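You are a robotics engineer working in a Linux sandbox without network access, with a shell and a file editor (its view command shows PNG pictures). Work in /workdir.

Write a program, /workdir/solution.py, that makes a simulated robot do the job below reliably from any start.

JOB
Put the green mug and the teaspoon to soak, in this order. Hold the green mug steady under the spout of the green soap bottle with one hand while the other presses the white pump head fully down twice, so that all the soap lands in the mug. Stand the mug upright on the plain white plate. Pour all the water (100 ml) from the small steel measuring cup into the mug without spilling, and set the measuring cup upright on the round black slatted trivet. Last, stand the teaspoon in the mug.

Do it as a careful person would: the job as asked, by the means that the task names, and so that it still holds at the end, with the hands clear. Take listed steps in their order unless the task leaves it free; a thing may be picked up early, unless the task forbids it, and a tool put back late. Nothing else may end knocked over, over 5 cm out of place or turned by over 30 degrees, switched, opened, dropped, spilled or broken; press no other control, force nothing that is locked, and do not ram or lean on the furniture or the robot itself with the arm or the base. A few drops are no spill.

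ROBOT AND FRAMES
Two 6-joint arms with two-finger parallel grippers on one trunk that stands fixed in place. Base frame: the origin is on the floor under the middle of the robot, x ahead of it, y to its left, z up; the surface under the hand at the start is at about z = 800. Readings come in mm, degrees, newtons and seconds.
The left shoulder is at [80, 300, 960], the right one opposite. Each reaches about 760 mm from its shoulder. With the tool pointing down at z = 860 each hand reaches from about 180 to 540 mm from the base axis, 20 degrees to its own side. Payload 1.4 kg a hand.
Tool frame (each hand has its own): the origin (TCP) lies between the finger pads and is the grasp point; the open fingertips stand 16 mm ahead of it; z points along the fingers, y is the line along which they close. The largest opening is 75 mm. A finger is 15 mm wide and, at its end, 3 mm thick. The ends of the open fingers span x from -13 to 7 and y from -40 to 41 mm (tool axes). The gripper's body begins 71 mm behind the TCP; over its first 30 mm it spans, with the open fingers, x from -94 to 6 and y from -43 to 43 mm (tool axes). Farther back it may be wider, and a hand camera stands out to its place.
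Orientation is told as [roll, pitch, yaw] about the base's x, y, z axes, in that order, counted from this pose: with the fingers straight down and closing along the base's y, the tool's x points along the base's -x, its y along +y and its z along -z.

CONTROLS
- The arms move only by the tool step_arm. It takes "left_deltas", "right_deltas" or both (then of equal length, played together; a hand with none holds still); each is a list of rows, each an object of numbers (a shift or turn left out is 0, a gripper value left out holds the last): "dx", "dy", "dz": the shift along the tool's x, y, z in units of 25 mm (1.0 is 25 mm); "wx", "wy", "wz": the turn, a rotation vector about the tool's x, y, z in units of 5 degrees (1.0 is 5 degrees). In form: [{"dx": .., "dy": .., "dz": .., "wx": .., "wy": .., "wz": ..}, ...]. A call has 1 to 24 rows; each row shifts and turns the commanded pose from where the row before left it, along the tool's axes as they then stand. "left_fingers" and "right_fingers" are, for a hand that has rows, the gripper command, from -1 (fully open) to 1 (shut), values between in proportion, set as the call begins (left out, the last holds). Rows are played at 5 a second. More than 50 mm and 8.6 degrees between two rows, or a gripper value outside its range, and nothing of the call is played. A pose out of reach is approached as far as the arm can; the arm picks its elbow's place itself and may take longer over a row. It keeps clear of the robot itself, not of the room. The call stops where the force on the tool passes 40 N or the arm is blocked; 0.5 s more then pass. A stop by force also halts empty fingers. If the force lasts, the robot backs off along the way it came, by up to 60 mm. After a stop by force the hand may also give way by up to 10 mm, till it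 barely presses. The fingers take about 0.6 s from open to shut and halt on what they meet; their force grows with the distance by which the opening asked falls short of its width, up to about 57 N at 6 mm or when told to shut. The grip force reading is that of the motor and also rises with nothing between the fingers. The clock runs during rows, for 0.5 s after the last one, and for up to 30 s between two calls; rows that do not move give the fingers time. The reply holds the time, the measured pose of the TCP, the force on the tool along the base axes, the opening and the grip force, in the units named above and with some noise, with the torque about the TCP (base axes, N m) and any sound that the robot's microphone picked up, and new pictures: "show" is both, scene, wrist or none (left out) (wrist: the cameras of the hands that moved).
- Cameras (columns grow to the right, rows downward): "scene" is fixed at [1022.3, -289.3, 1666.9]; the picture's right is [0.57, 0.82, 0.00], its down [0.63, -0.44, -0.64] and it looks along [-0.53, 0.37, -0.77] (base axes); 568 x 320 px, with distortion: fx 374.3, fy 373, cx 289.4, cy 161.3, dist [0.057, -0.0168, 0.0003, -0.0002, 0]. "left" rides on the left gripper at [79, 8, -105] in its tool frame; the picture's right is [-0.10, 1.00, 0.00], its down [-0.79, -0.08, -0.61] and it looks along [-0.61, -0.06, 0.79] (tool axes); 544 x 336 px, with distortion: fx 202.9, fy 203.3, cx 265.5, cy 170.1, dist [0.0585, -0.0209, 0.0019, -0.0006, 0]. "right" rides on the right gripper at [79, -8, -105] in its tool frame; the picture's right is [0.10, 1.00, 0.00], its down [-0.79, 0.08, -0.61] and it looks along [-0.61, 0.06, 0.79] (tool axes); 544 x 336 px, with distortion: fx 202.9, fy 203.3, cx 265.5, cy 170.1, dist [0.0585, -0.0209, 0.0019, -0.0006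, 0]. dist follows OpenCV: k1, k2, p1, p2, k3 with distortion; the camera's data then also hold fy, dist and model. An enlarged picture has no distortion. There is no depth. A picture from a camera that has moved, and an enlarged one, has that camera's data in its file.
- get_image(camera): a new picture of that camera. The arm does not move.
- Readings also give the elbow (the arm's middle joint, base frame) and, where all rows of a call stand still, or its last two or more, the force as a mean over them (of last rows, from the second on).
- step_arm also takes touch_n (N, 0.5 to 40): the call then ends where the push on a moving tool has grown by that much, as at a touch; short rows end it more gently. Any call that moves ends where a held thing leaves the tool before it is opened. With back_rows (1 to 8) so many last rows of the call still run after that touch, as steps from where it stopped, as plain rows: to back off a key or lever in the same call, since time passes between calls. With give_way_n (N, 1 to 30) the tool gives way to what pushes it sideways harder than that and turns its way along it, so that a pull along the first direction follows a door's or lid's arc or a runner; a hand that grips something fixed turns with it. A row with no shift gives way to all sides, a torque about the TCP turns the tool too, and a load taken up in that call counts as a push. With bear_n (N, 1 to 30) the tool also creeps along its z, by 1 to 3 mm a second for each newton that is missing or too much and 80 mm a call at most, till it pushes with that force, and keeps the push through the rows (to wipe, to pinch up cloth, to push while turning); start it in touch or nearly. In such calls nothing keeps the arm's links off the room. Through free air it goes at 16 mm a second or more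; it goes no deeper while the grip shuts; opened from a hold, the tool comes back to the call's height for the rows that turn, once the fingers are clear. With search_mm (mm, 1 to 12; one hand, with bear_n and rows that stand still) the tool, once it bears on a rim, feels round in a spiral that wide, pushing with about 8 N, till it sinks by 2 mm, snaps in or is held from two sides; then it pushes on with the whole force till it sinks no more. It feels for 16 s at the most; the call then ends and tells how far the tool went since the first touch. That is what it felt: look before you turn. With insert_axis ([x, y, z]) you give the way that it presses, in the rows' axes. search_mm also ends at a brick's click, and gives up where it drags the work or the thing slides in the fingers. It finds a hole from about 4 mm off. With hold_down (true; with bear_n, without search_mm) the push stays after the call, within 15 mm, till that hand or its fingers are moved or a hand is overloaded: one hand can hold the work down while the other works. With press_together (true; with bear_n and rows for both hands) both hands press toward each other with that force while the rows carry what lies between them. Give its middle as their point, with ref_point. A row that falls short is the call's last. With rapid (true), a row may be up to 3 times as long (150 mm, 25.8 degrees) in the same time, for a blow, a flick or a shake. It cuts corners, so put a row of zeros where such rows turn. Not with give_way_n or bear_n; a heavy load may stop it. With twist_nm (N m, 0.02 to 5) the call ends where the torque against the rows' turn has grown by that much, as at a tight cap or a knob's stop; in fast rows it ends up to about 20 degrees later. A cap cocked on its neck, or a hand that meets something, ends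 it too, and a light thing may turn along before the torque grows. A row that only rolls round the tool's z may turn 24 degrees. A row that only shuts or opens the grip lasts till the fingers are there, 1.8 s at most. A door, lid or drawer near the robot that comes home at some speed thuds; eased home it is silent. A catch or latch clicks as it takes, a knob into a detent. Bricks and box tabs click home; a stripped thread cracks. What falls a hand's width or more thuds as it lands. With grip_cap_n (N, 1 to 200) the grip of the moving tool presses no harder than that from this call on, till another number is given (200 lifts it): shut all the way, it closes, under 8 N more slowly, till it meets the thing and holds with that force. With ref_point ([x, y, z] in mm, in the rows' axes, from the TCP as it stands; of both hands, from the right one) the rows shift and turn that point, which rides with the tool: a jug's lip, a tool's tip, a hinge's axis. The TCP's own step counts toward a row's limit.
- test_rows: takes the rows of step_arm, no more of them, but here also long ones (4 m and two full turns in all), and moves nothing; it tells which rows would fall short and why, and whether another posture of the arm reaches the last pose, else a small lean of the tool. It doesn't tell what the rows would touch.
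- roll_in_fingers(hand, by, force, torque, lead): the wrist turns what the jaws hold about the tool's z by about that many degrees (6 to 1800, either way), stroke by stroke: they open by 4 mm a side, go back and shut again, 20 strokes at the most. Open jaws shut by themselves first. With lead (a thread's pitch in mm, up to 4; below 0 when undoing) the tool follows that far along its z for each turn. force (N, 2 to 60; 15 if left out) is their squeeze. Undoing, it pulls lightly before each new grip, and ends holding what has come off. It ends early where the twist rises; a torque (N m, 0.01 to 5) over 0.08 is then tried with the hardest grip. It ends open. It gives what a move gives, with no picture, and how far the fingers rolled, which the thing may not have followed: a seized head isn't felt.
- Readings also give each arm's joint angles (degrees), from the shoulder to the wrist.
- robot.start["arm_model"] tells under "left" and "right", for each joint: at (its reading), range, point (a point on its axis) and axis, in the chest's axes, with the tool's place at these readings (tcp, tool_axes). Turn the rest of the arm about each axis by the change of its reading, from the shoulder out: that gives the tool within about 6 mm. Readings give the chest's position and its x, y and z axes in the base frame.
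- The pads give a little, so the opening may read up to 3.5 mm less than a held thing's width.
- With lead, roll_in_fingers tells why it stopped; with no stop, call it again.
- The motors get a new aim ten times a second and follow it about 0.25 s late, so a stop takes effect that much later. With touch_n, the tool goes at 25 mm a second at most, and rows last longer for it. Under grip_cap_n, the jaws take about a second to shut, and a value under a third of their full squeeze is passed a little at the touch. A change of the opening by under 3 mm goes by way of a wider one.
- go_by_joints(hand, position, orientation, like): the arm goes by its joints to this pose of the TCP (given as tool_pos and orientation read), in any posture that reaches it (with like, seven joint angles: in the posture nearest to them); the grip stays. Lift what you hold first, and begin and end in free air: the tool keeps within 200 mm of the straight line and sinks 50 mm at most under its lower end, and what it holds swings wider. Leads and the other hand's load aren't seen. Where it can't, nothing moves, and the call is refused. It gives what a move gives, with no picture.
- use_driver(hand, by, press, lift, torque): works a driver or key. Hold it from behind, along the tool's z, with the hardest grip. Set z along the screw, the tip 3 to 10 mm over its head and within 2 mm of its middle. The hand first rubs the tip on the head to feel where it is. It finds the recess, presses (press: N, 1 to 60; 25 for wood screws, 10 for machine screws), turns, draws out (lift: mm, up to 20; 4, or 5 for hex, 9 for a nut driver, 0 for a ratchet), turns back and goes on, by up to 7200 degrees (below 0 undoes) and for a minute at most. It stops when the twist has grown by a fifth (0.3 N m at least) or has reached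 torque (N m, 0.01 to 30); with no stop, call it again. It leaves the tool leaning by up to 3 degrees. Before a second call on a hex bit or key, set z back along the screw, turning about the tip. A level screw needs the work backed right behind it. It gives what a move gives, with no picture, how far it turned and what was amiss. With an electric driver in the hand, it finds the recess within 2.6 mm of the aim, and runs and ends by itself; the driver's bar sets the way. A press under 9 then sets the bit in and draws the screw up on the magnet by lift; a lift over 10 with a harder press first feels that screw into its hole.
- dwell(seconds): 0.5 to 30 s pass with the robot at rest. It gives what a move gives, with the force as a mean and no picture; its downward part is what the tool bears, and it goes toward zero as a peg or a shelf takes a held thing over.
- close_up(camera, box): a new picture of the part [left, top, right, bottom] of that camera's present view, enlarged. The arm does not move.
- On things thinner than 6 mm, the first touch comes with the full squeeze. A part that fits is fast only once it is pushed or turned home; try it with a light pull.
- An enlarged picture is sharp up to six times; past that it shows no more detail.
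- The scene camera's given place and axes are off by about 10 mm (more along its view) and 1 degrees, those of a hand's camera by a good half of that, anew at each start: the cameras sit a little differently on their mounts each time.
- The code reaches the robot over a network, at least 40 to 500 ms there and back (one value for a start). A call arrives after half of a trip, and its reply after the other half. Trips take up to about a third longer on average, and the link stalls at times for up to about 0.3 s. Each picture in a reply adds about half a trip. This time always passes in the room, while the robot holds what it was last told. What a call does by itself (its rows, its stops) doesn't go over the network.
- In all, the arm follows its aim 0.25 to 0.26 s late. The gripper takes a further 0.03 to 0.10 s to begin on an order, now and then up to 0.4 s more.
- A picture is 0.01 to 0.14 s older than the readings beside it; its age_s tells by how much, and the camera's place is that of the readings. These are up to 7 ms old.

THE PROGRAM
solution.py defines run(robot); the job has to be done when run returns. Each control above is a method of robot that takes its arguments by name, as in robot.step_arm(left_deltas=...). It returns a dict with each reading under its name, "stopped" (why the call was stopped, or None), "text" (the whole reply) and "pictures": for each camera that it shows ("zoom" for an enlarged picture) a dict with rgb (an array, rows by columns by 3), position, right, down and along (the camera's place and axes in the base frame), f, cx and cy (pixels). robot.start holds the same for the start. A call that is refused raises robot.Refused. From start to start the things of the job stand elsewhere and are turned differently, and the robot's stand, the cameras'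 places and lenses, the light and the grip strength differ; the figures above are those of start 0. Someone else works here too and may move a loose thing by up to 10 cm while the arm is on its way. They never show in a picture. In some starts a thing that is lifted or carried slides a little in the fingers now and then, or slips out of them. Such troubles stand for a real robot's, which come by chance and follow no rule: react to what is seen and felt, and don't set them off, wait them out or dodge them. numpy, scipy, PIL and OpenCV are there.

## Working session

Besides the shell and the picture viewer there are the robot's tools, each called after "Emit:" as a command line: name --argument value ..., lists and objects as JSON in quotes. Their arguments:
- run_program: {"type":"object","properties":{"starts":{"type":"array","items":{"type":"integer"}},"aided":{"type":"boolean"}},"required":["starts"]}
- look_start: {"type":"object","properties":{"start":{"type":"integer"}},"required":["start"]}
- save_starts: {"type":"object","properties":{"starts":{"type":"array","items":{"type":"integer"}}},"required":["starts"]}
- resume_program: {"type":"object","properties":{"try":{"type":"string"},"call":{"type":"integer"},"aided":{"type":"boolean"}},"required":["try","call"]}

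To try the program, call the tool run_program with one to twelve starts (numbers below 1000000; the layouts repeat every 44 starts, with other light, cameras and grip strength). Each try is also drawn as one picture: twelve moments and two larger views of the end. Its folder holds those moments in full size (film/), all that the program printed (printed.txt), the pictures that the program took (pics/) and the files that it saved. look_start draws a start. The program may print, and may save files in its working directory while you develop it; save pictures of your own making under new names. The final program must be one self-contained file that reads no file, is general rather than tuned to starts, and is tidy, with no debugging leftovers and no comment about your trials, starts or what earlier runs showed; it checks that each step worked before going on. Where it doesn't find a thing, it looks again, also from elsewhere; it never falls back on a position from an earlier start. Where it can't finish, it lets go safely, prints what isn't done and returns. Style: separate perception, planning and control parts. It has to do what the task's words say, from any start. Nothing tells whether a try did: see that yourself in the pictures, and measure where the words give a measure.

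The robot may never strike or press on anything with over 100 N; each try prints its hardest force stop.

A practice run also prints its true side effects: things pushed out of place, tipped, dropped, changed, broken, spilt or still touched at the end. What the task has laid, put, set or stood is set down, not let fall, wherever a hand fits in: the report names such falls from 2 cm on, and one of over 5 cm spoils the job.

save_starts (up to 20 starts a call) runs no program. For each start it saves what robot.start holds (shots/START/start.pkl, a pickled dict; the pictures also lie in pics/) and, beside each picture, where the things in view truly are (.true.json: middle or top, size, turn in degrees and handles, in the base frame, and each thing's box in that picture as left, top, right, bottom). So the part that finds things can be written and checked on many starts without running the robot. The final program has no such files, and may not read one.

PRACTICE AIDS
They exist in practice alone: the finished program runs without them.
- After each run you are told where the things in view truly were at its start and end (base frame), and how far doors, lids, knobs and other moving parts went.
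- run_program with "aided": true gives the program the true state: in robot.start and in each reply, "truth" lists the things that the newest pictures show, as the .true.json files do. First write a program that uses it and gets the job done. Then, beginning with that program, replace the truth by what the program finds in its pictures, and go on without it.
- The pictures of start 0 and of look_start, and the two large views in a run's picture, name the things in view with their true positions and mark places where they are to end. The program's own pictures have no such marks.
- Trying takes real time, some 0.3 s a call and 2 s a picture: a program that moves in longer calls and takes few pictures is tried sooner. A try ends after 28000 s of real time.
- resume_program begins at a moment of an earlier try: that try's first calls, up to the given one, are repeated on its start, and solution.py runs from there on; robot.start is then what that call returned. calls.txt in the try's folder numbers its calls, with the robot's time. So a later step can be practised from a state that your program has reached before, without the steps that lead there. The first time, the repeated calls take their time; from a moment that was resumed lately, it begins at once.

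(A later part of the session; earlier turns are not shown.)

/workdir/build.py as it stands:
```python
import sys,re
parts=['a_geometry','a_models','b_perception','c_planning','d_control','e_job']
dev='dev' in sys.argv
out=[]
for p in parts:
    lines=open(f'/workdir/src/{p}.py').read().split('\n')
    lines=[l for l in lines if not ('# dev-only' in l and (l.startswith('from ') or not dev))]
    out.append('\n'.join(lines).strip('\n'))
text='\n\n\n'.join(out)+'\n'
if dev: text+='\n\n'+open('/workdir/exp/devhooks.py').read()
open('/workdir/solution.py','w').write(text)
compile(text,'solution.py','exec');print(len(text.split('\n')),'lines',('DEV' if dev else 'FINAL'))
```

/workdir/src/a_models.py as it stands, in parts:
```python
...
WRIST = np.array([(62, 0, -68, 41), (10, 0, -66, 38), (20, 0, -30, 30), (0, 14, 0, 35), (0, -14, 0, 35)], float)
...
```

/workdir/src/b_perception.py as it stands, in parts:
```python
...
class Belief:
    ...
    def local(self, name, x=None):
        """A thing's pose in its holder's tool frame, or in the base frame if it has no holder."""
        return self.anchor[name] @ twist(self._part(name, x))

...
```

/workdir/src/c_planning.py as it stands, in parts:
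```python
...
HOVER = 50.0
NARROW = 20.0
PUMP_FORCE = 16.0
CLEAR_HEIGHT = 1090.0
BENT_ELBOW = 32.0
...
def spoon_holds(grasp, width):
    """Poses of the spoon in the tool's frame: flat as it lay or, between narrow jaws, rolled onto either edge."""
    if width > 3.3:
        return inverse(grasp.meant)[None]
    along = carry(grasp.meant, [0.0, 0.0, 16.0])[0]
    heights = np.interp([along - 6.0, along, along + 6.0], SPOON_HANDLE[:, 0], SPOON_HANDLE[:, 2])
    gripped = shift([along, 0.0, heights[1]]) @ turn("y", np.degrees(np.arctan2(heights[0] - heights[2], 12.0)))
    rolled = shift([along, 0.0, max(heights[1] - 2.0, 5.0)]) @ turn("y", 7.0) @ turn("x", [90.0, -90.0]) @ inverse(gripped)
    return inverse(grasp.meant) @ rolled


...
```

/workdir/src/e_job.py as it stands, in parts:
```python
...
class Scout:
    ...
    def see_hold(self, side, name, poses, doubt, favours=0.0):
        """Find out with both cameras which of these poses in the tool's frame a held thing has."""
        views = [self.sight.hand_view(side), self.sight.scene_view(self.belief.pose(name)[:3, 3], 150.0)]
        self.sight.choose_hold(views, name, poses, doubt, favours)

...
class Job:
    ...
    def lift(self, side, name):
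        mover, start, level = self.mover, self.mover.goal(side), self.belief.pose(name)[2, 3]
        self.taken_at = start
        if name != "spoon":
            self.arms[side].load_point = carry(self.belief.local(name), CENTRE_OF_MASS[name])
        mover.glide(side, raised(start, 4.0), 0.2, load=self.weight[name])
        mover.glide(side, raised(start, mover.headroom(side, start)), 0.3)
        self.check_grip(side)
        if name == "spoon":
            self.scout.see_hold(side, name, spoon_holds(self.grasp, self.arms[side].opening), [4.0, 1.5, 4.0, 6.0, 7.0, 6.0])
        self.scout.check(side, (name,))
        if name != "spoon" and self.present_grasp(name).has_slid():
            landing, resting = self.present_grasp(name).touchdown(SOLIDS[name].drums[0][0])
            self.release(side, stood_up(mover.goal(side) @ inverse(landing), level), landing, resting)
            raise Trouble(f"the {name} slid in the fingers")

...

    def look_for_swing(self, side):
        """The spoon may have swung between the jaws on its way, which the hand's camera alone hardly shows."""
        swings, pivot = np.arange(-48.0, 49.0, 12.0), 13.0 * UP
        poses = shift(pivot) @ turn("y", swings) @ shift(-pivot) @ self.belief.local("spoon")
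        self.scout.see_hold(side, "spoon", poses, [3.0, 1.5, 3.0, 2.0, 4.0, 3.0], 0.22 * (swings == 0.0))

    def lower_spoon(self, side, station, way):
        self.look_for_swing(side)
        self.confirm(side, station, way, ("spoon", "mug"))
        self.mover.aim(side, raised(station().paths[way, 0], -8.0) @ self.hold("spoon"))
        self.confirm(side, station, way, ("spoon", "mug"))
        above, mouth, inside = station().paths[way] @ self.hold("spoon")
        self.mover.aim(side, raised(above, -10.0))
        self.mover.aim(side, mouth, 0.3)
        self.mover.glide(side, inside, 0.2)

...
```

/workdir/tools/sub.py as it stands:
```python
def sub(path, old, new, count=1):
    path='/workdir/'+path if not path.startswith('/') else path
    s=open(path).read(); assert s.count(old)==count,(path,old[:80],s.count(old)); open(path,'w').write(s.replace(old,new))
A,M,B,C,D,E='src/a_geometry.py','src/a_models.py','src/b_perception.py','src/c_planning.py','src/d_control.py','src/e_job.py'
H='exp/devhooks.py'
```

View /workdir/view/a.png

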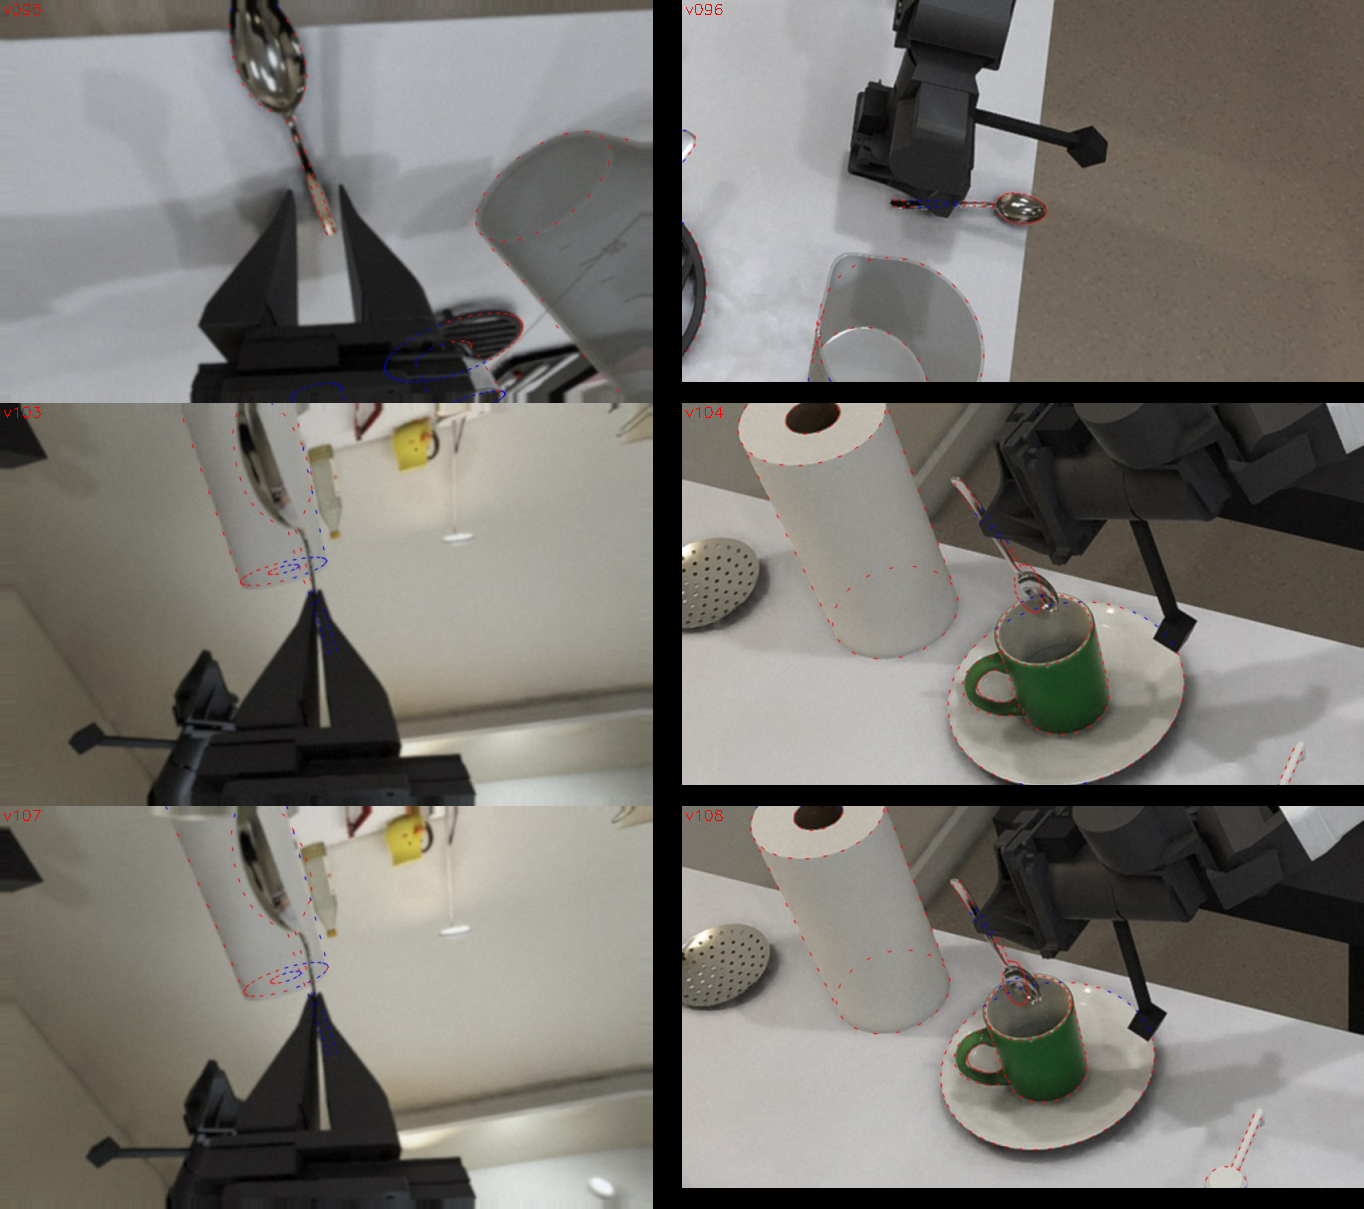

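```bash
cd /workdir && PYTHONPATH=tools:$PYTHONPATH python3 - <<'E'
from sub import *
sub(C,"    if width > 3.3:\n","    if width > ON_EDGE:\n")
sub(C,"NARROW = 20.0\n","NARROW, ON_EDGE = 20.0, 3.3\n")
sub(E,'''            self.scout.see_hold(side, name, spoon_holds(self.grasp, self.arms[side].opening), [4.0, 1.5, 4.0, 6.0, 7.0, 6.0])
''','''            self.look_for_roll(side)
''')
sub(E,'''    def look_for_swing(self, side):''','''    def look_for_roll(self, side):
        self.scout.see_hold(side, "spoon", spoon_holds(self.grasp, self.arms[side].opening), [4.0, 1.5, 4.0, 6.0, 7.0, 6.0])

    def look_for_swing(self, side):''')
sub(E,'''        self.look_for_swing(side)
''','''        believed_flat = abs(self.belief.local("spoon")[1, 2]) < 0.7
        if believed_flat and self.arms[side].opening <= ON_EDGE:
            self.look_for_roll(side)
        self.look_for_swing(side)
''')
E
python3 build.py dev
```

```text
2599 lines DEV
```

Emit:
run_program --starts '[310,352,353,355,359,360,363,364,365,366,367,369]' --aided true

```text
start 310: the program ran to its end; ended at 960 s after 831 calls; force stops 0; side effects: none; picture: runs/055_start310/film.png
truly, at the start (base frame, mm): mug middle [635.0, -73.0, 847.0], turned -35.0 degrees; soap pump middle [756.0, 49.0, 965.0], slid to -0.0 (shut 0.0, open 13.0); side plate middle [767.0, -198.0, 810.0], turned 135.0 degrees; measuring cup middle [500.0, 139.0, 826.0], turned 144.0 degrees; trivet middle [771.0, 247.0, 809.0], turned 135.0 degrees; teaspoon middle [535.0, 295.0, 807.0], turned 141.0 degrees; measuring jug middle [658.0, 445.0, 872.0], turned 95.0 degrees; soap bottle middle [764.0, 57.0, 866.0], turned 45.0 degrees
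truly, at the end (base frame, mm): mug middle [736.0, -202.0, 854.0], turned -165.0 degrees; soap pump middle [756.0, 49.0, 965.0], slid to -0.0 (shut 0.0, open 13.0); side plate middle [767.0, -198.0, 810.0], turned 135.0 degrees; measuring cup middle [736.0, 237.0, 844.0], turned -165.0 degrees; trivet middle [771.0, 247.0, 809.0], turned 135.0 degrees; teaspoon middle [779.0, -190.0, 879.0], turned -160.0 degrees
truly, parts that move: soap pump slides from 0 (shut) to 13 (open) mm: -0 at the start, -0 to 2.3 on the way, -0 at the end
teaspoon in the mug: the spoon has been moved
All steps done.

start 352: the program ran to its end; ended at 518 s after 488 calls; force stops 0; side effects: none; picture: runs/055_start352/film.png
truly, at the start (base frame, mm): mug middle [494.0, 59.0, 847.0], turned 109.0 degrees; soap pump middle [619.0, 50.0, 965.0], slid to -0.0 (shut 0.0, open 13.0); side plate middle [461.0, -190.0, 810.0], turned 28.0 degrees; measuring cup middle [497.0, 198.0, 826.0], turned 165.0 degrees; trivet middle [770.0, 180.0, 809.0], turned 90.0 degrees; teaspoon middle [632.0, 191.0, 807.0], turned -105.0 degrees; kitchen roll middle [420.0, -400.0, 915.0], turned 90.0 degrees; frying pan middle [786.0, -366.0, 840.0], turned 109.0 degrees; soap bottle middle [630.0, 50.0, 866.0], turned 0.0 degrees; plastic cup middle [823.0, -174.0, 841.0], turned 65.0 degrees; small tray middle [817.0, -124.0, 810.0], turned 90.0 degrees; skimmer middle [450.0, -700.0, 809.0], turned 90.0 degrees; tongs middle [585.0, -705.0, 815.0], turned 90.0 degrees; measuring jug middle [830.0, 400.0, 872.0], turned 50.0 degrees
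truly, at the end (base frame, mm): mug middle [482.0, -193.0, 854.0], turned 2.0 degrees; soap pump middle [619.0, 50.0, 965.0], slid to -0.0 (shut 0.0, open 13.0); side plate middle [461.0, -190.0, 810.0], turned 28.0 degrees; measuring cup middle [701.0, 156.0, 844.0], turned 180.0 degrees; trivet middle [770.0, 180.0, 809.0], turned 90.0 degrees; teaspoon middle [462.0, -215.0, 877.0], turned 84.0 degrees; kitchen roll middle [420.0, -400.0, 915.0], turned 90.0 degrees
truly, parts that move: soap pump slides from 0 (shut) to 13 (open) mm: -0 at the start, -0 to 3.2 on the way, -0 at the end; thermometer button slides from 0 (shut) to 2 (open) mm: -0 at the start, -0 to -0 on the way, -0 at the end
All steps done.

start 353: the program ran to its end; ended at 627 s after 491 calls; force stops 0; side effects: none; picture: runs/055_start353/film.png
truly, at the start (base frame, mm): mug middle [313.0, -251.0, 847.0], turned 129.0 degrees; soap pump middle [519.0, -250.0, 965.0], slid to -0.0 (shut 0.0, open 13.0); side plate middle [329.0, -475.0, 810.0], turned 24.0 degrees; measuring cup middle [304.0, 42.0, 826.0], turned 138.0 degrees; trivet middle [727.0, -155.0, 809.0], turned 93.0 degrees; teaspoon middle [576.0, 59.0, 807.0], turned -68.0 degrees; soap bottle middle [530.0, -250.0, 866.0], turned 0.0 degrees; small tray middle [717.0, -424.0, 810.0], turned 90.0 degrees; plastic cup middle [723.0, -474.0, 841.0], turned 65.0 degrees; measuring jug middle [730.0, 100.0, 872.0], turned 50.0 degrees; kitchen roll middle [320.0, -700.0, 915.0], turned 90.0 degrees
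truly, at the end (base frame, mm): mug middle [328.0, -459.0, 854.0], turned 91.0 degrees; soap pump middle [519.0, -250.0, 965.0], slid to -0.0 (shut 0.0, open 13.0); side plate middle [329.0, -475.0, 810.0], turned 24.0 degrees; measuring cup middle [649.0, -167.0, 844.0], turned 179.0 degrees; trivet middle [727.0, -155.0, 809.0], turned 93.0 degrees; teaspoon middle [318.0, -495.0, 877.0], turned 54.0 degrees; kitchen roll middle [320.0, -700.0, 915.0], turned 90.0 degrees; soap bottle middle [530.0, -250.0, 866.0], turned 0.0 degrees
truly, parts that move: soap pump slides from 0 (shut) to 13 (open) mm: -0 at the start, -0 to 3.2 on the way, -0 at the end; thermometer button slides from 0 (shut) to 2 (open) mm: -0 at the start, -0 to -0 on the way, -0 at the end
All steps done.

start 355: the program ran to its end; ended at 459 s after 450 calls; force stops 0; side effects: none; picture: runs/055_start355/film.png
truly, at the start (base frame, mm): mug middle [415.0, 80.0, 847.0], turned 176.0 degrees; soap pump middle [569.0, 0.0, 965.0], slid to -0.0 (shut 0.0, open 13.0); side plate middle [405.0, -227.0, 810.0], turned 114.0 degrees; measuring cup middle [478.0, 280.0, 826.0], turned 94.0 degrees; trivet middle [754.0, 113.0, 809.0], turned -75.0 degrees; teaspoon middle [617.0, 338.0, 807.0], turned 61.0 degrees; kitchen roll middle [370.0, -450.0, 915.0], turned 90.0 degrees; soap bottle middle [580.0, 0.0, 866.0], turned 0.0 degrees; measuring jug middle [780.0, 350.0, 872.0], turned 50.0 degrees; plastic cup middle [773.0, -224.0, 841.0], turned 65.0 degrees; small tray middle [767.0, -174.0, 810.0], turned 90.0 degrees; frying pan middle [736.0, -416.0, 840.0], turned 109.0 degrees
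truly, at the end (base frame, mm): mug middle [393.0, -219.0, 854.0], turned 151.0 degrees; soap pump middle [569.0, 0.0, 965.0], slid to -0.0 (shut 0.0, open 13.0); side plate middle [405.0, -227.0, 810.0], turned 114.0 degrees; measuring cup middle [719.0, 123.0, 844.0], turned 166.0 degrees; trivet middle [754.0, 113.0, 809.0], turned -75.0 degrees; teaspoon middle [408.0, -249.0, 877.0], turned 92.0 degrees; kitchen roll middle [370.0, -450.0, 915.0], turned 90.0 degrees
truly, parts that move: soap pump slides from 0 (shut) to 13 (open) mm: -0 at the start, -0 to 2.5 on the way, -0 at the end
All steps done.

start 359: the program ran to its end; ended at 605 s after 556 calls; force stops 0; side effects: none; picture: runs/055_start359/film.png
truly, at the start (base frame, mm): mug middle [475.0, 58.0, 847.0], turned -54.0 degrees; soap pump middle [619.0, 50.0, 965.0], slid to -0.0 (shut 0.0, open 13.0); side plate middle [540.0, -150.0, 810.0], turned 90.0 degrees; measuring cup middle [434.0, 233.0, 826.0], turned -33.0 degrees; trivet middle [770.0, 180.0, 809.0], turned 90.0 degrees; teaspoon middle [624.0, 196.0, 807.0], turned 94.0 degrees; kitchen roll middle [420.0, -400.0, 915.0], turned 90.0 degrees; soap bottle middle [630.0, 50.0, 866.0], turned 0.0 degrees; plastic cup middle [823.0, -174.0, 841.0], turned 65.0 degrees; frying pan middle [786.0, -366.0, 840.0], turned 109.0 degrees; small tray middle [817.0, -124.0, 810.0], turned 90.0 degrees; skimmer middle [450.0, -700.0, 809.0], turned 90.0 degrees; tongs middle [585.0, -705.0, 815.0], turned 90.0 degrees; measuring jug middle [830.0, 400.0, 872.0], turned 50.0 degrees
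truly, at the end (base frame, mm): mug middle [549.0, -166.0, 854.0], turned -62.0 degrees; soap pump middle [619.0, 50.0, 965.0], slid to -0.0 (shut 0.0, open 13.0); side plate middle [540.0, -150.0, 810.0], turned 90.0 degrees; measuring cup middle [703.0, 216.0, 844.0], turned 135.0 degrees; trivet middle [770.0, 180.0, 809.0], turned 90.0 degrees; teaspoon middle [557.0, -165.0, 877.0], turned 133.0 degrees; kitchen roll middle [420.0, -400.0, 915.0], turned 90.0 degrees
truly, parts that move: soap pump slides from 0 (shut) to 13 (open) mm: -0 at the start, -0 to 3.2 on the way, -0 at the end
All steps done.

start 360: the program ran to its end; ended at 533 s after 493 calls; force stops 0; side effects: none; picture: runs/055_start360/film.png
truly, at the start (base frame, mm): mug middle [396.0, -123.0, 847.0], turned 124.0 degrees; soap pump middle [569.0, -200.0, 965.0], slid to -0.0 (shut 0.0, open 13.0); side plate middle [381.0, -439.0, 810.0], turned 112.0 degrees; measuring cup middle [422.0, 133.0, 826.0], turned -164.0 degrees; trivet middle [765.0, -101.0, 809.0], turned -175.0 degrees; teaspoon middle [574.0, 128.0, 807.0], turned -78.0 degrees; soap bottle middle [580.0, -200.0, 866.0], turned 0.0 degrees; kitchen roll middle [370.0, -650.0, 915.0], turned 90.0 degrees; small tray middle [767.0, -374.0, 810.0], turned 90.0 degrees; plastic cup middle [773.0, -424.0, 841.0], turned 65.0 degrees; measuring jug middle [780.0, 150.0, 872.0], turned 50.0 degrees
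truly, at the end (base frame, mm): mug middle [386.0, -423.0, 854.0], turned 76.0 degrees; soap pump middle [569.0, -200.0, 965.0], slid to -0.0 (shut 0.0, open 13.0); side plate middle [381.0, -439.0, 810.0], turned 112.0 degrees; measuring cup middle [709.0, -90.0, 844.0], turned 179.0 degrees; trivet middle [765.0, -101.0, 809.0], turned -175.0 degrees; teaspoon middle [394.0, -460.0, 877.0], turned 128.0 degrees; kitchen roll middle [370.0, -650.0, 915.0], turned 90.0 degrees
truly, parts that move: soap pump slides from 0 (shut) to 13 (open) mm: -0 at the start, -0 to 3.1 on the way, -0 at the end; thermometer button slides from 0 (shut) to 2 (open) mm: -0 at the start, -0 to -0 on the way, -0 at the end
All steps done.

start 363: the program ran to its end; ended at 509 s after 502 calls; force stops 0; side effects: none; picture: runs/055_start363/film.png
truly, at the start (base frame, mm): mug middle [333.0, -197.0, 847.0], turned -41.0 degrees; soap pump middle [519.0, -250.0, 965.0], slid to -0.0 (shut 0.0, open 13.0); side plate middle [378.0, -448.0, 810.0], turned 7.0 degrees; measuring cup middle [462.0, 122.0, 826.0], turned 38.0 degrees; trivet middle [700.0, -151.0, 809.0], turned 167.0 degrees; teaspoon middle [509.0, -91.0, 807.0], turned -87.0 degrees; soap bottle middle [530.0, -250.0, 866.0], turned 0.0 degrees; small tray middle [717.0, -424.0, 810.0], turned 90.0 degrees; plastic cup middle [723.0, -474.0, 841.0], turned 65.0 degrees; measuring jug middle [730.0, 100.0, 872.0], turned 50.0 degrees; kitchen roll middle [320.0, -700.0, 915.0], turned 90.0 degrees
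truly, at the end (base frame, mm): mug middle [393.0, -365.0, 854.0], turned -57.0 degrees; soap pump middle [519.0, -250.0, 965.0], slid to -0.0 (shut 0.0, open 13.0); side plate middle [375.0, -352.0, 810.0], turned 4.0 degrees; measuring cup middle [661.0, -150.0, 844.0], turned 179.0 degrees; trivet middle [700.0, -151.0, 809.0], turned 167.0 degrees; teaspoon middle [396.0, -366.0, 876.0], turned 139.0 degrees; kitchen roll middle [320.0, -700.0, 915.0], turned 90.0 degrees
truly, parts that move: soap pump slides from 0 (shut) to 13 (open) mm: -0 at the start, -0 to 3.2 on the way, -0 at the end; thermometer button slides from 0 (shut) to 2 (open) mm: -0 at the start, -0 to -0 on the way, -0 at the end
All steps done.

start 364: the program ran to its end; ended at 777 s after 512 calls; force stops 0; side effects: none; picture: runs/055_start364/film.png
truly, at the start (base frame, mm): mug middle [374.0, -146.0, 847.0], turned -65.0 degrees; soap pump middle [519.0, -150.0, 965.0], slid to -0.0 (shut 0.0, open 13.0); side plate middle [379.0, -362.0, 810.0], turned -2.0 degrees; measuring cup middle [405.0, 79.0, 826.0], turned 25.0 degrees; trivet middle [704.0, -41.0, 809.0], turned 108.0 degrees; teaspoon middle [548.0, 135.0, 807.0], turned 91.0 degrees; soap bottle middle [530.0, -150.0, 866.0], turned 0.0 degrees; kitchen roll middle [320.0, -600.0, 915.0], turned 90.0 degrees; small tray middle [717.0, -324.0, 810.0], turned 90.0 degrees; plastic cup middle [723.0, -374.0, 841.0], turned 65.0 degrees; measuring jug middle [730.0, 200.0, 872.0], turned 50.0 degrees
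truly, at the end (base frame, mm): mug middle [380.0, -380.0, 854.0], turned -103.0 degrees; soap pump middle [519.0, -150.0, 965.0], slid to -0.0 (shut 0.0, open 13.0); side plate middle [379.0, -362.0, 810.0], turned -2.0 degrees; measuring cup middle [664.0, -38.0, 844.0], turned -180.0 degrees; trivet middle [704.0, -41.0, 809.0], turned 108.0 degrees; teaspoon middle [386.0, -385.0, 879.0], turned 104.0 degrees; kitchen roll middle [320.0, -600.0, 915.0], turned 90.0 degrees
truly, parts that move: soap pump slides from 0 (shut) to 13 (open) mm: -0 at the start, -0 to 2.7 on the way, -0 at the end; thermometer button slides from 0 (shut) to 2 (open) mm: -0 at the start, -0 to -0 on the way, -0 at the end
teaspoon in the mug: the spoon is gone from its place
All steps done.

start 365: the program ran to its end; ended at 511 s after 492 calls; force stops 0; side effects: none; picture: runs/055_start365/film.png
truly, at the start (base frame, mm): mug middle [318.0, -214.0, 847.0], turned -119.0 degrees; soap pump middle [469.0, -200.0, 965.0], slid to -0.0 (shut 0.0, open 13.0); side plate middle [390.0, -400.0, 810.0], turned 90.0 degrees; measuring cup middle [256.0, 95.0, 826.0], turned 122.0 degrees; trivet middle [714.0, -82.0, 809.0], turned 85.0 degrees; teaspoon middle [455.0, 40.0, 807.0], turned -46.0 degrees; soap bottle middle [480.0, -200.0, 866.0], turned 0.0 degrees; small tray middle [667.0, -374.0, 810.0], turned 90.0 degrees; plastic cup middle [673.0, -424.0, 841.0], turned 65.0 degrees; measuring jug middle [680.0, 150.0, 872.0], turned 50.0 degrees; kitchen roll middle [270.0, -650.0, 915.0], turned 90.0 degrees; probe thermometer middle [830.0, -390.0, 813.0], turned 86.0 degrees
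truly, at the end (base frame, mm): mug middle [380.0, -388.0, 854.0], turned 135.0 degrees; soap pump middle [469.0, -200.0, 965.0], slid to -0.0 (shut 0.0, open 13.0); side plate middle [390.0, -400.0, 810.0], turned 90.0 degrees; measuring cup middle [678.0, -82.0, 844.0], turned -180.0 degrees; trivet middle [714.0, -82.0, 809.0], turned 85.0 degrees; teaspoon middle [417.0, -399.0, 879.0], turned 168.0 degrees; kitchen roll middle [270.0, -650.0, 915.0], turned 90.0 degrees; soap bottle middle [480.0, -200.0, 866.0], turned 0.0 degrees
truly, parts that move: soap pump slides from 0 (shut) to 13 (open) mm: -0 at the start, -0 to 2.5 on the way, -0 at the end; thermometer button slides from 0 (shut) to 2 (open) mm: -0 at the start, -0 to -0 on the way, -0 at the end
All steps done.

start 366: the program ran to its end; ended at 565 s after 534 calls; force stops 0; side effects: none; picture: runs/055_start366/film.png
truly, at the start (base frame, mm): mug middle [317.0, -185.0, 847.0], turned -102.0 degrees; soap pump middle [469.0, -200.0, 965.0], slid to -0.0 (shut 0.0, open 13.0); side plate middle [337.0, -420.0, 810.0], turned -87.0 degrees; measuring cup middle [394.0, 1.0, 826.0], turned -123.0 degrees; trivet middle [718.0, -98.0, 809.0], turned 2.0 degrees; teaspoon middle [497.0, 198.0, 807.0], turned -104.0 degrees; soap bottle middle [480.0, -200.0, 866.0], turned 0.0 degrees; small tray middle [667.0, -374.0, 810.0], turned 90.0 degrees; plastic cup middle [673.0, -424.0, 841.0], turned 65.0 degrees; measuring jug middle [680.0, 150.0, 872.0], turned 50.0 degrees; kitchen roll middle [270.0, -650.0, 915.0], turned 90.0 degrees; probe thermometer middle [830.0, -390.0, 813.0], turned 86.0 degrees
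truly, at the end (base frame, mm): mug middle [350.0, -410.0, 854.0], turned 70.0 degrees; soap pump middle [469.0, -200.0, 965.0], slid to -0.0 (shut 0.0, open 13.0); side plate middle [337.0, -420.0, 810.0], turned -87.0 degrees; measuring cup middle [683.0, -96.0, 844.0], turned 180.0 degrees; trivet middle [718.0, -98.0, 809.0], turned 2.0 degrees; teaspoon middle [344.0, -450.0, 878.0], turned 98.0 degrees; kitchen roll middle [270.0, -650.0, 915.0], turned 90.0 degrees; soap bottle middle [480.0, -200.0, 866.0], turned 0.0 degrees
truly, parts that move: soap pump slides from 0 (shut) to 13 (open) mm: -0 at the start, -0 to 3.7 on the way, -0 at the end; thermometer button slides from 0 (shut) to 2 (open) mm: -0 at the start, -0 to -0 on the way, -0 at the end
soap in the mug: the mug has been moved
All steps done.

start 367: the program ran to its end; ended at 577 s after 513 calls; force stops 0; side effects: none; picture: runs/055_start367/film.png
truly, at the start (base frame, mm): mug middle [415.0, 86.0, 847.0], turned -53.0 degrees; soap pump middle [569.0, 0.0, 965.0], slid to -0.0 (shut 0.0, open 13.0); side plate middle [394.0, -227.0, 810.0], turned 6.0 degrees; measuring cup middle [391.0, 251.0, 826.0], turned 155.0 degrees; trivet middle [730.0, 87.0, 809.0], turned 2.0 degrees; teaspoon middle [610.0, 325.0, 807.0], turned -101.0 degrees; kitchen roll middle [370.0, -450.0, 915.0], turned 90.0 degrees; soap bottle middle [580.0, 0.0, 866.0], turned 0.0 degrees; plastic cup middle [773.0, -224.0, 841.0], turned 65.0 degrees; measuring jug middle [780.0, 350.0, 872.0], turned 50.0 degrees; small tray middle [767.0, -174.0, 810.0], turned 90.0 degrees; frying pan middle [736.0, -416.0, 840.0], turned 109.0 degrees
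truly, at the end (base frame, mm): mug middle [402.0, -258.0, 854.0], turned -93.0 degrees; soap pump middle [569.0, 0.0, 965.0], slid to -0.0 (shut 0.0, open 13.0); side plate middle [394.0, -227.0, 810.0], turned 6.0 degrees; measuring cup middle [692.0, 97.0, 844.0], turned 167.0 degrees; trivet middle [730.0, 87.0, 809.0], turned 2.0 degrees; teaspoon middle [402.0, -263.0, 878.0], turned 89.0 degrees; kitchen roll middle [370.0, -450.0, 915.0], turned 90.0 degrees
truly, parts that move: soap pump slides from 0 (shut) to 13 (open) mm: -0 at the start, -0 to 3 on the way, -0 at the end
All steps done.

start 369: the program ran to its end; ended at 686 s after 613 calls; force stops 0; side effects: none; picture: runs/055_start369/film.png
truly, at the start (base frame, mm): mug middle [433.0, 49.0, 847.0], turned -28.0 degrees; soap pump middle [619.0, 50.0, 965.0], slid to -0.0 (shut 0.0, open 13.0); side plate middle [540.0, -150.0, 810.0], turned 90.0 degrees; measuring cup middle [507.0, 282.0, 826.0], turned -162.0 degrees; trivet middle [770.0, 180.0, 809.0], turned 90.0 degrees; teaspoon middle [665.0, 368.0, 807.0], turned 110.0 degrees; kitchen roll middle [420.0, -400.0, 915.0], turned 90.0 degrees; frying pan middle [786.0, -366.0, 840.0], turned 109.0 degrees; plastic cup middle [823.0, -174.0, 841.0], turned 65.0 degrees; soap bottle middle [630.0, 50.0, 866.0], turned 0.0 degrees; small tray middle [817.0, -124.0, 810.0], turned 90.0 degrees; skimmer middle [450.0, -700.0, 809.0], turned 90.0 degrees; tongs middle [585.0, -705.0, 815.0], turned 90.0 degrees; measuring jug middle [830.0, 400.0, 872.0], turned 50.0 degrees
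truly, at the end (base frame, mm): mug middle [532.0, -163.0, 854.0], turned -111.0 degrees; soap pump middle [610.0, 29.0, 965.0], slid to -0.0 (shut 0.0, open 13.0); side plate middle [540.0, -150.0, 810.0], turned 90.0 degrees; measuring cup middle [732.0, 181.0, 844.0], turned 180.0 degrees; trivet middle [770.0, 180.0, 809.0], turned 90.0 degrees; teaspoon middle [553.0, -163.0, 877.0], turned 132.0 degrees; kitchen roll middle [420.0, -400.0, 915.0], turned 90.0 degrees
truly, parts that move: soap pump slides from 0 (shut) to 13 (open) mm: -0 at the start, -0 to 2.7 on the way, -0 at the end
soap in the mug: the right arm was stopped: stopped in row 14 (right hand): the arm was blocked (hand on something outside); the commanded pose is now the measured one
soap in the mug: something holds the right hand up
soap in the mug: the bottle has been moved
All steps done.
```

```bash
cd /workdir && ls && ls runs | tail -30 && wc src/*.py
```

```text
build.py
exp
pics
runs
shots
solution.py
src
start0
tools
view
053_start230
053_start231
053_start232
053_start233
053_start234
053_start235
054_start310
054_start312
054_start313
054_start314
054_start317
054_start318
054_start324
054_start335
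054_start336
054_start343
054_start347
054_start350
055_start310
055_start352
055_start353
055_start355
055_start359
055_start360
055_start363
055_start364
055_start365
055_start366
055_start367
055_start369
   212    973   7678 src/a_geometry.py
    95    623   4476 src/a_models.py
   715   4662  39892 src/b_perception.py
   646   4263  35559 src/c_planning.py
   240   1273  11858 src/d_control.py
   592   2720  29126 src/e_job.py
  2500  14514 128589 total
```

```bash
cd /workdir && grep -n -E "TROUBLE|PICK|BROUGHT|MOVED|blocked|holds" runs/055_start369/log.txt | head -30; cat runs/055_start369/printed.txt | head -30; for d in runs/055_*; do echo $d $(grep -c spoon_stands $d/log.txt); done
```

```text
65: 111.2 PICK mug left 89 [4.  4.  4.1] [ 0.  0. -0.]
81: 125.6 MOVED mug [-2. -2.  1.] 4.0
95: 144.7 BROUGHT mug SoapStation () 6 3.5
126: 182.1       step r 24 [636.4  42.9 983.2] w 0.0 F [-6.5 -2.8  0.9] stopped in row 14 (right hand): the arm was blocked (hand on something outside); the commanded pose is now the measured one
127: 182.1 TROUBLE the right arm was stopped: stopped in row 14 (right hand): the arm was blocked (hand on something outside); the commanded pose is now the measured one
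136: 196.5 BROUGHT mug SoapStation () 5 3.5
155: 222.0 MOVED soap bottle [-1.  5.  3.] 0.0
157: 223.8 MOVED soap bottle [-5.  0.  0.] -7.0
159: 225.6 MOVED soap bottle [ 2. -1. 27.] -1.0
162: 225.6 TROUBLE something holds the right hand up
164: 227.7 MOVED soap bottle [ -5. -31. -31.] -5.0
170: 236.0 BROUGHT mug SoapStation () 5 3.6
173: 237.2 TROUBLE the bottle has been moved
185: 256.4 BROUGHT mug SoapStation () 6 3.3
236: 330.2 BROUGHT mug Station ('plate',) 17 0.0
252: 351.3 MOVED mug [ 0.  0. -1.] -4.0
264: 368.4 PICK cup left 4 [0.3 0.6 1.7] [0. 0. 0.]
301: 414.8 BROUGHT cup PourStation ('mug',) 501 0.4
336: 475.0 BROUGHT cup Station ('trivet',) 12 0.0
364: 513.8 PICK spoon left 18 [6.2 6.2 6.4] [24.  0. -0.]
385: 535.7 MOVED teaspoon [-3. -1.  0.] 0.0
396: 551.9 BROUGHT spoon Station () 119 4.4
410: 569.1 MOVED teaspoon [ 0.  0. -6.] 0.0
416: 576.0 PICK spoon left 8 [1.4 2.2 2.5] [0. 0. 0.]
450: 617.6 BROUGHT spoon SpoonStation ('mug', 'plate') 288 1.0
soap in the mug: the right arm was stopped: stopped in row 14 (right hand): the arm was blocked (hand on something outside); the commanded pose is now the measured one
soap in the mug: something holds the right hand up
soap in the mug: the bottle has been moved
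All steps done.
runs/055_start310 1
runs/055_start352 1
runs/055_start353 1
runs/055_start355 1
runs/055_start359 1
runs/055_start360 1
runs/055_start363 1
runs/055_start364 1
runs/055_start365 1
runs/055_start366 1
runs/055_start367 1
runs/055_start369 2
```

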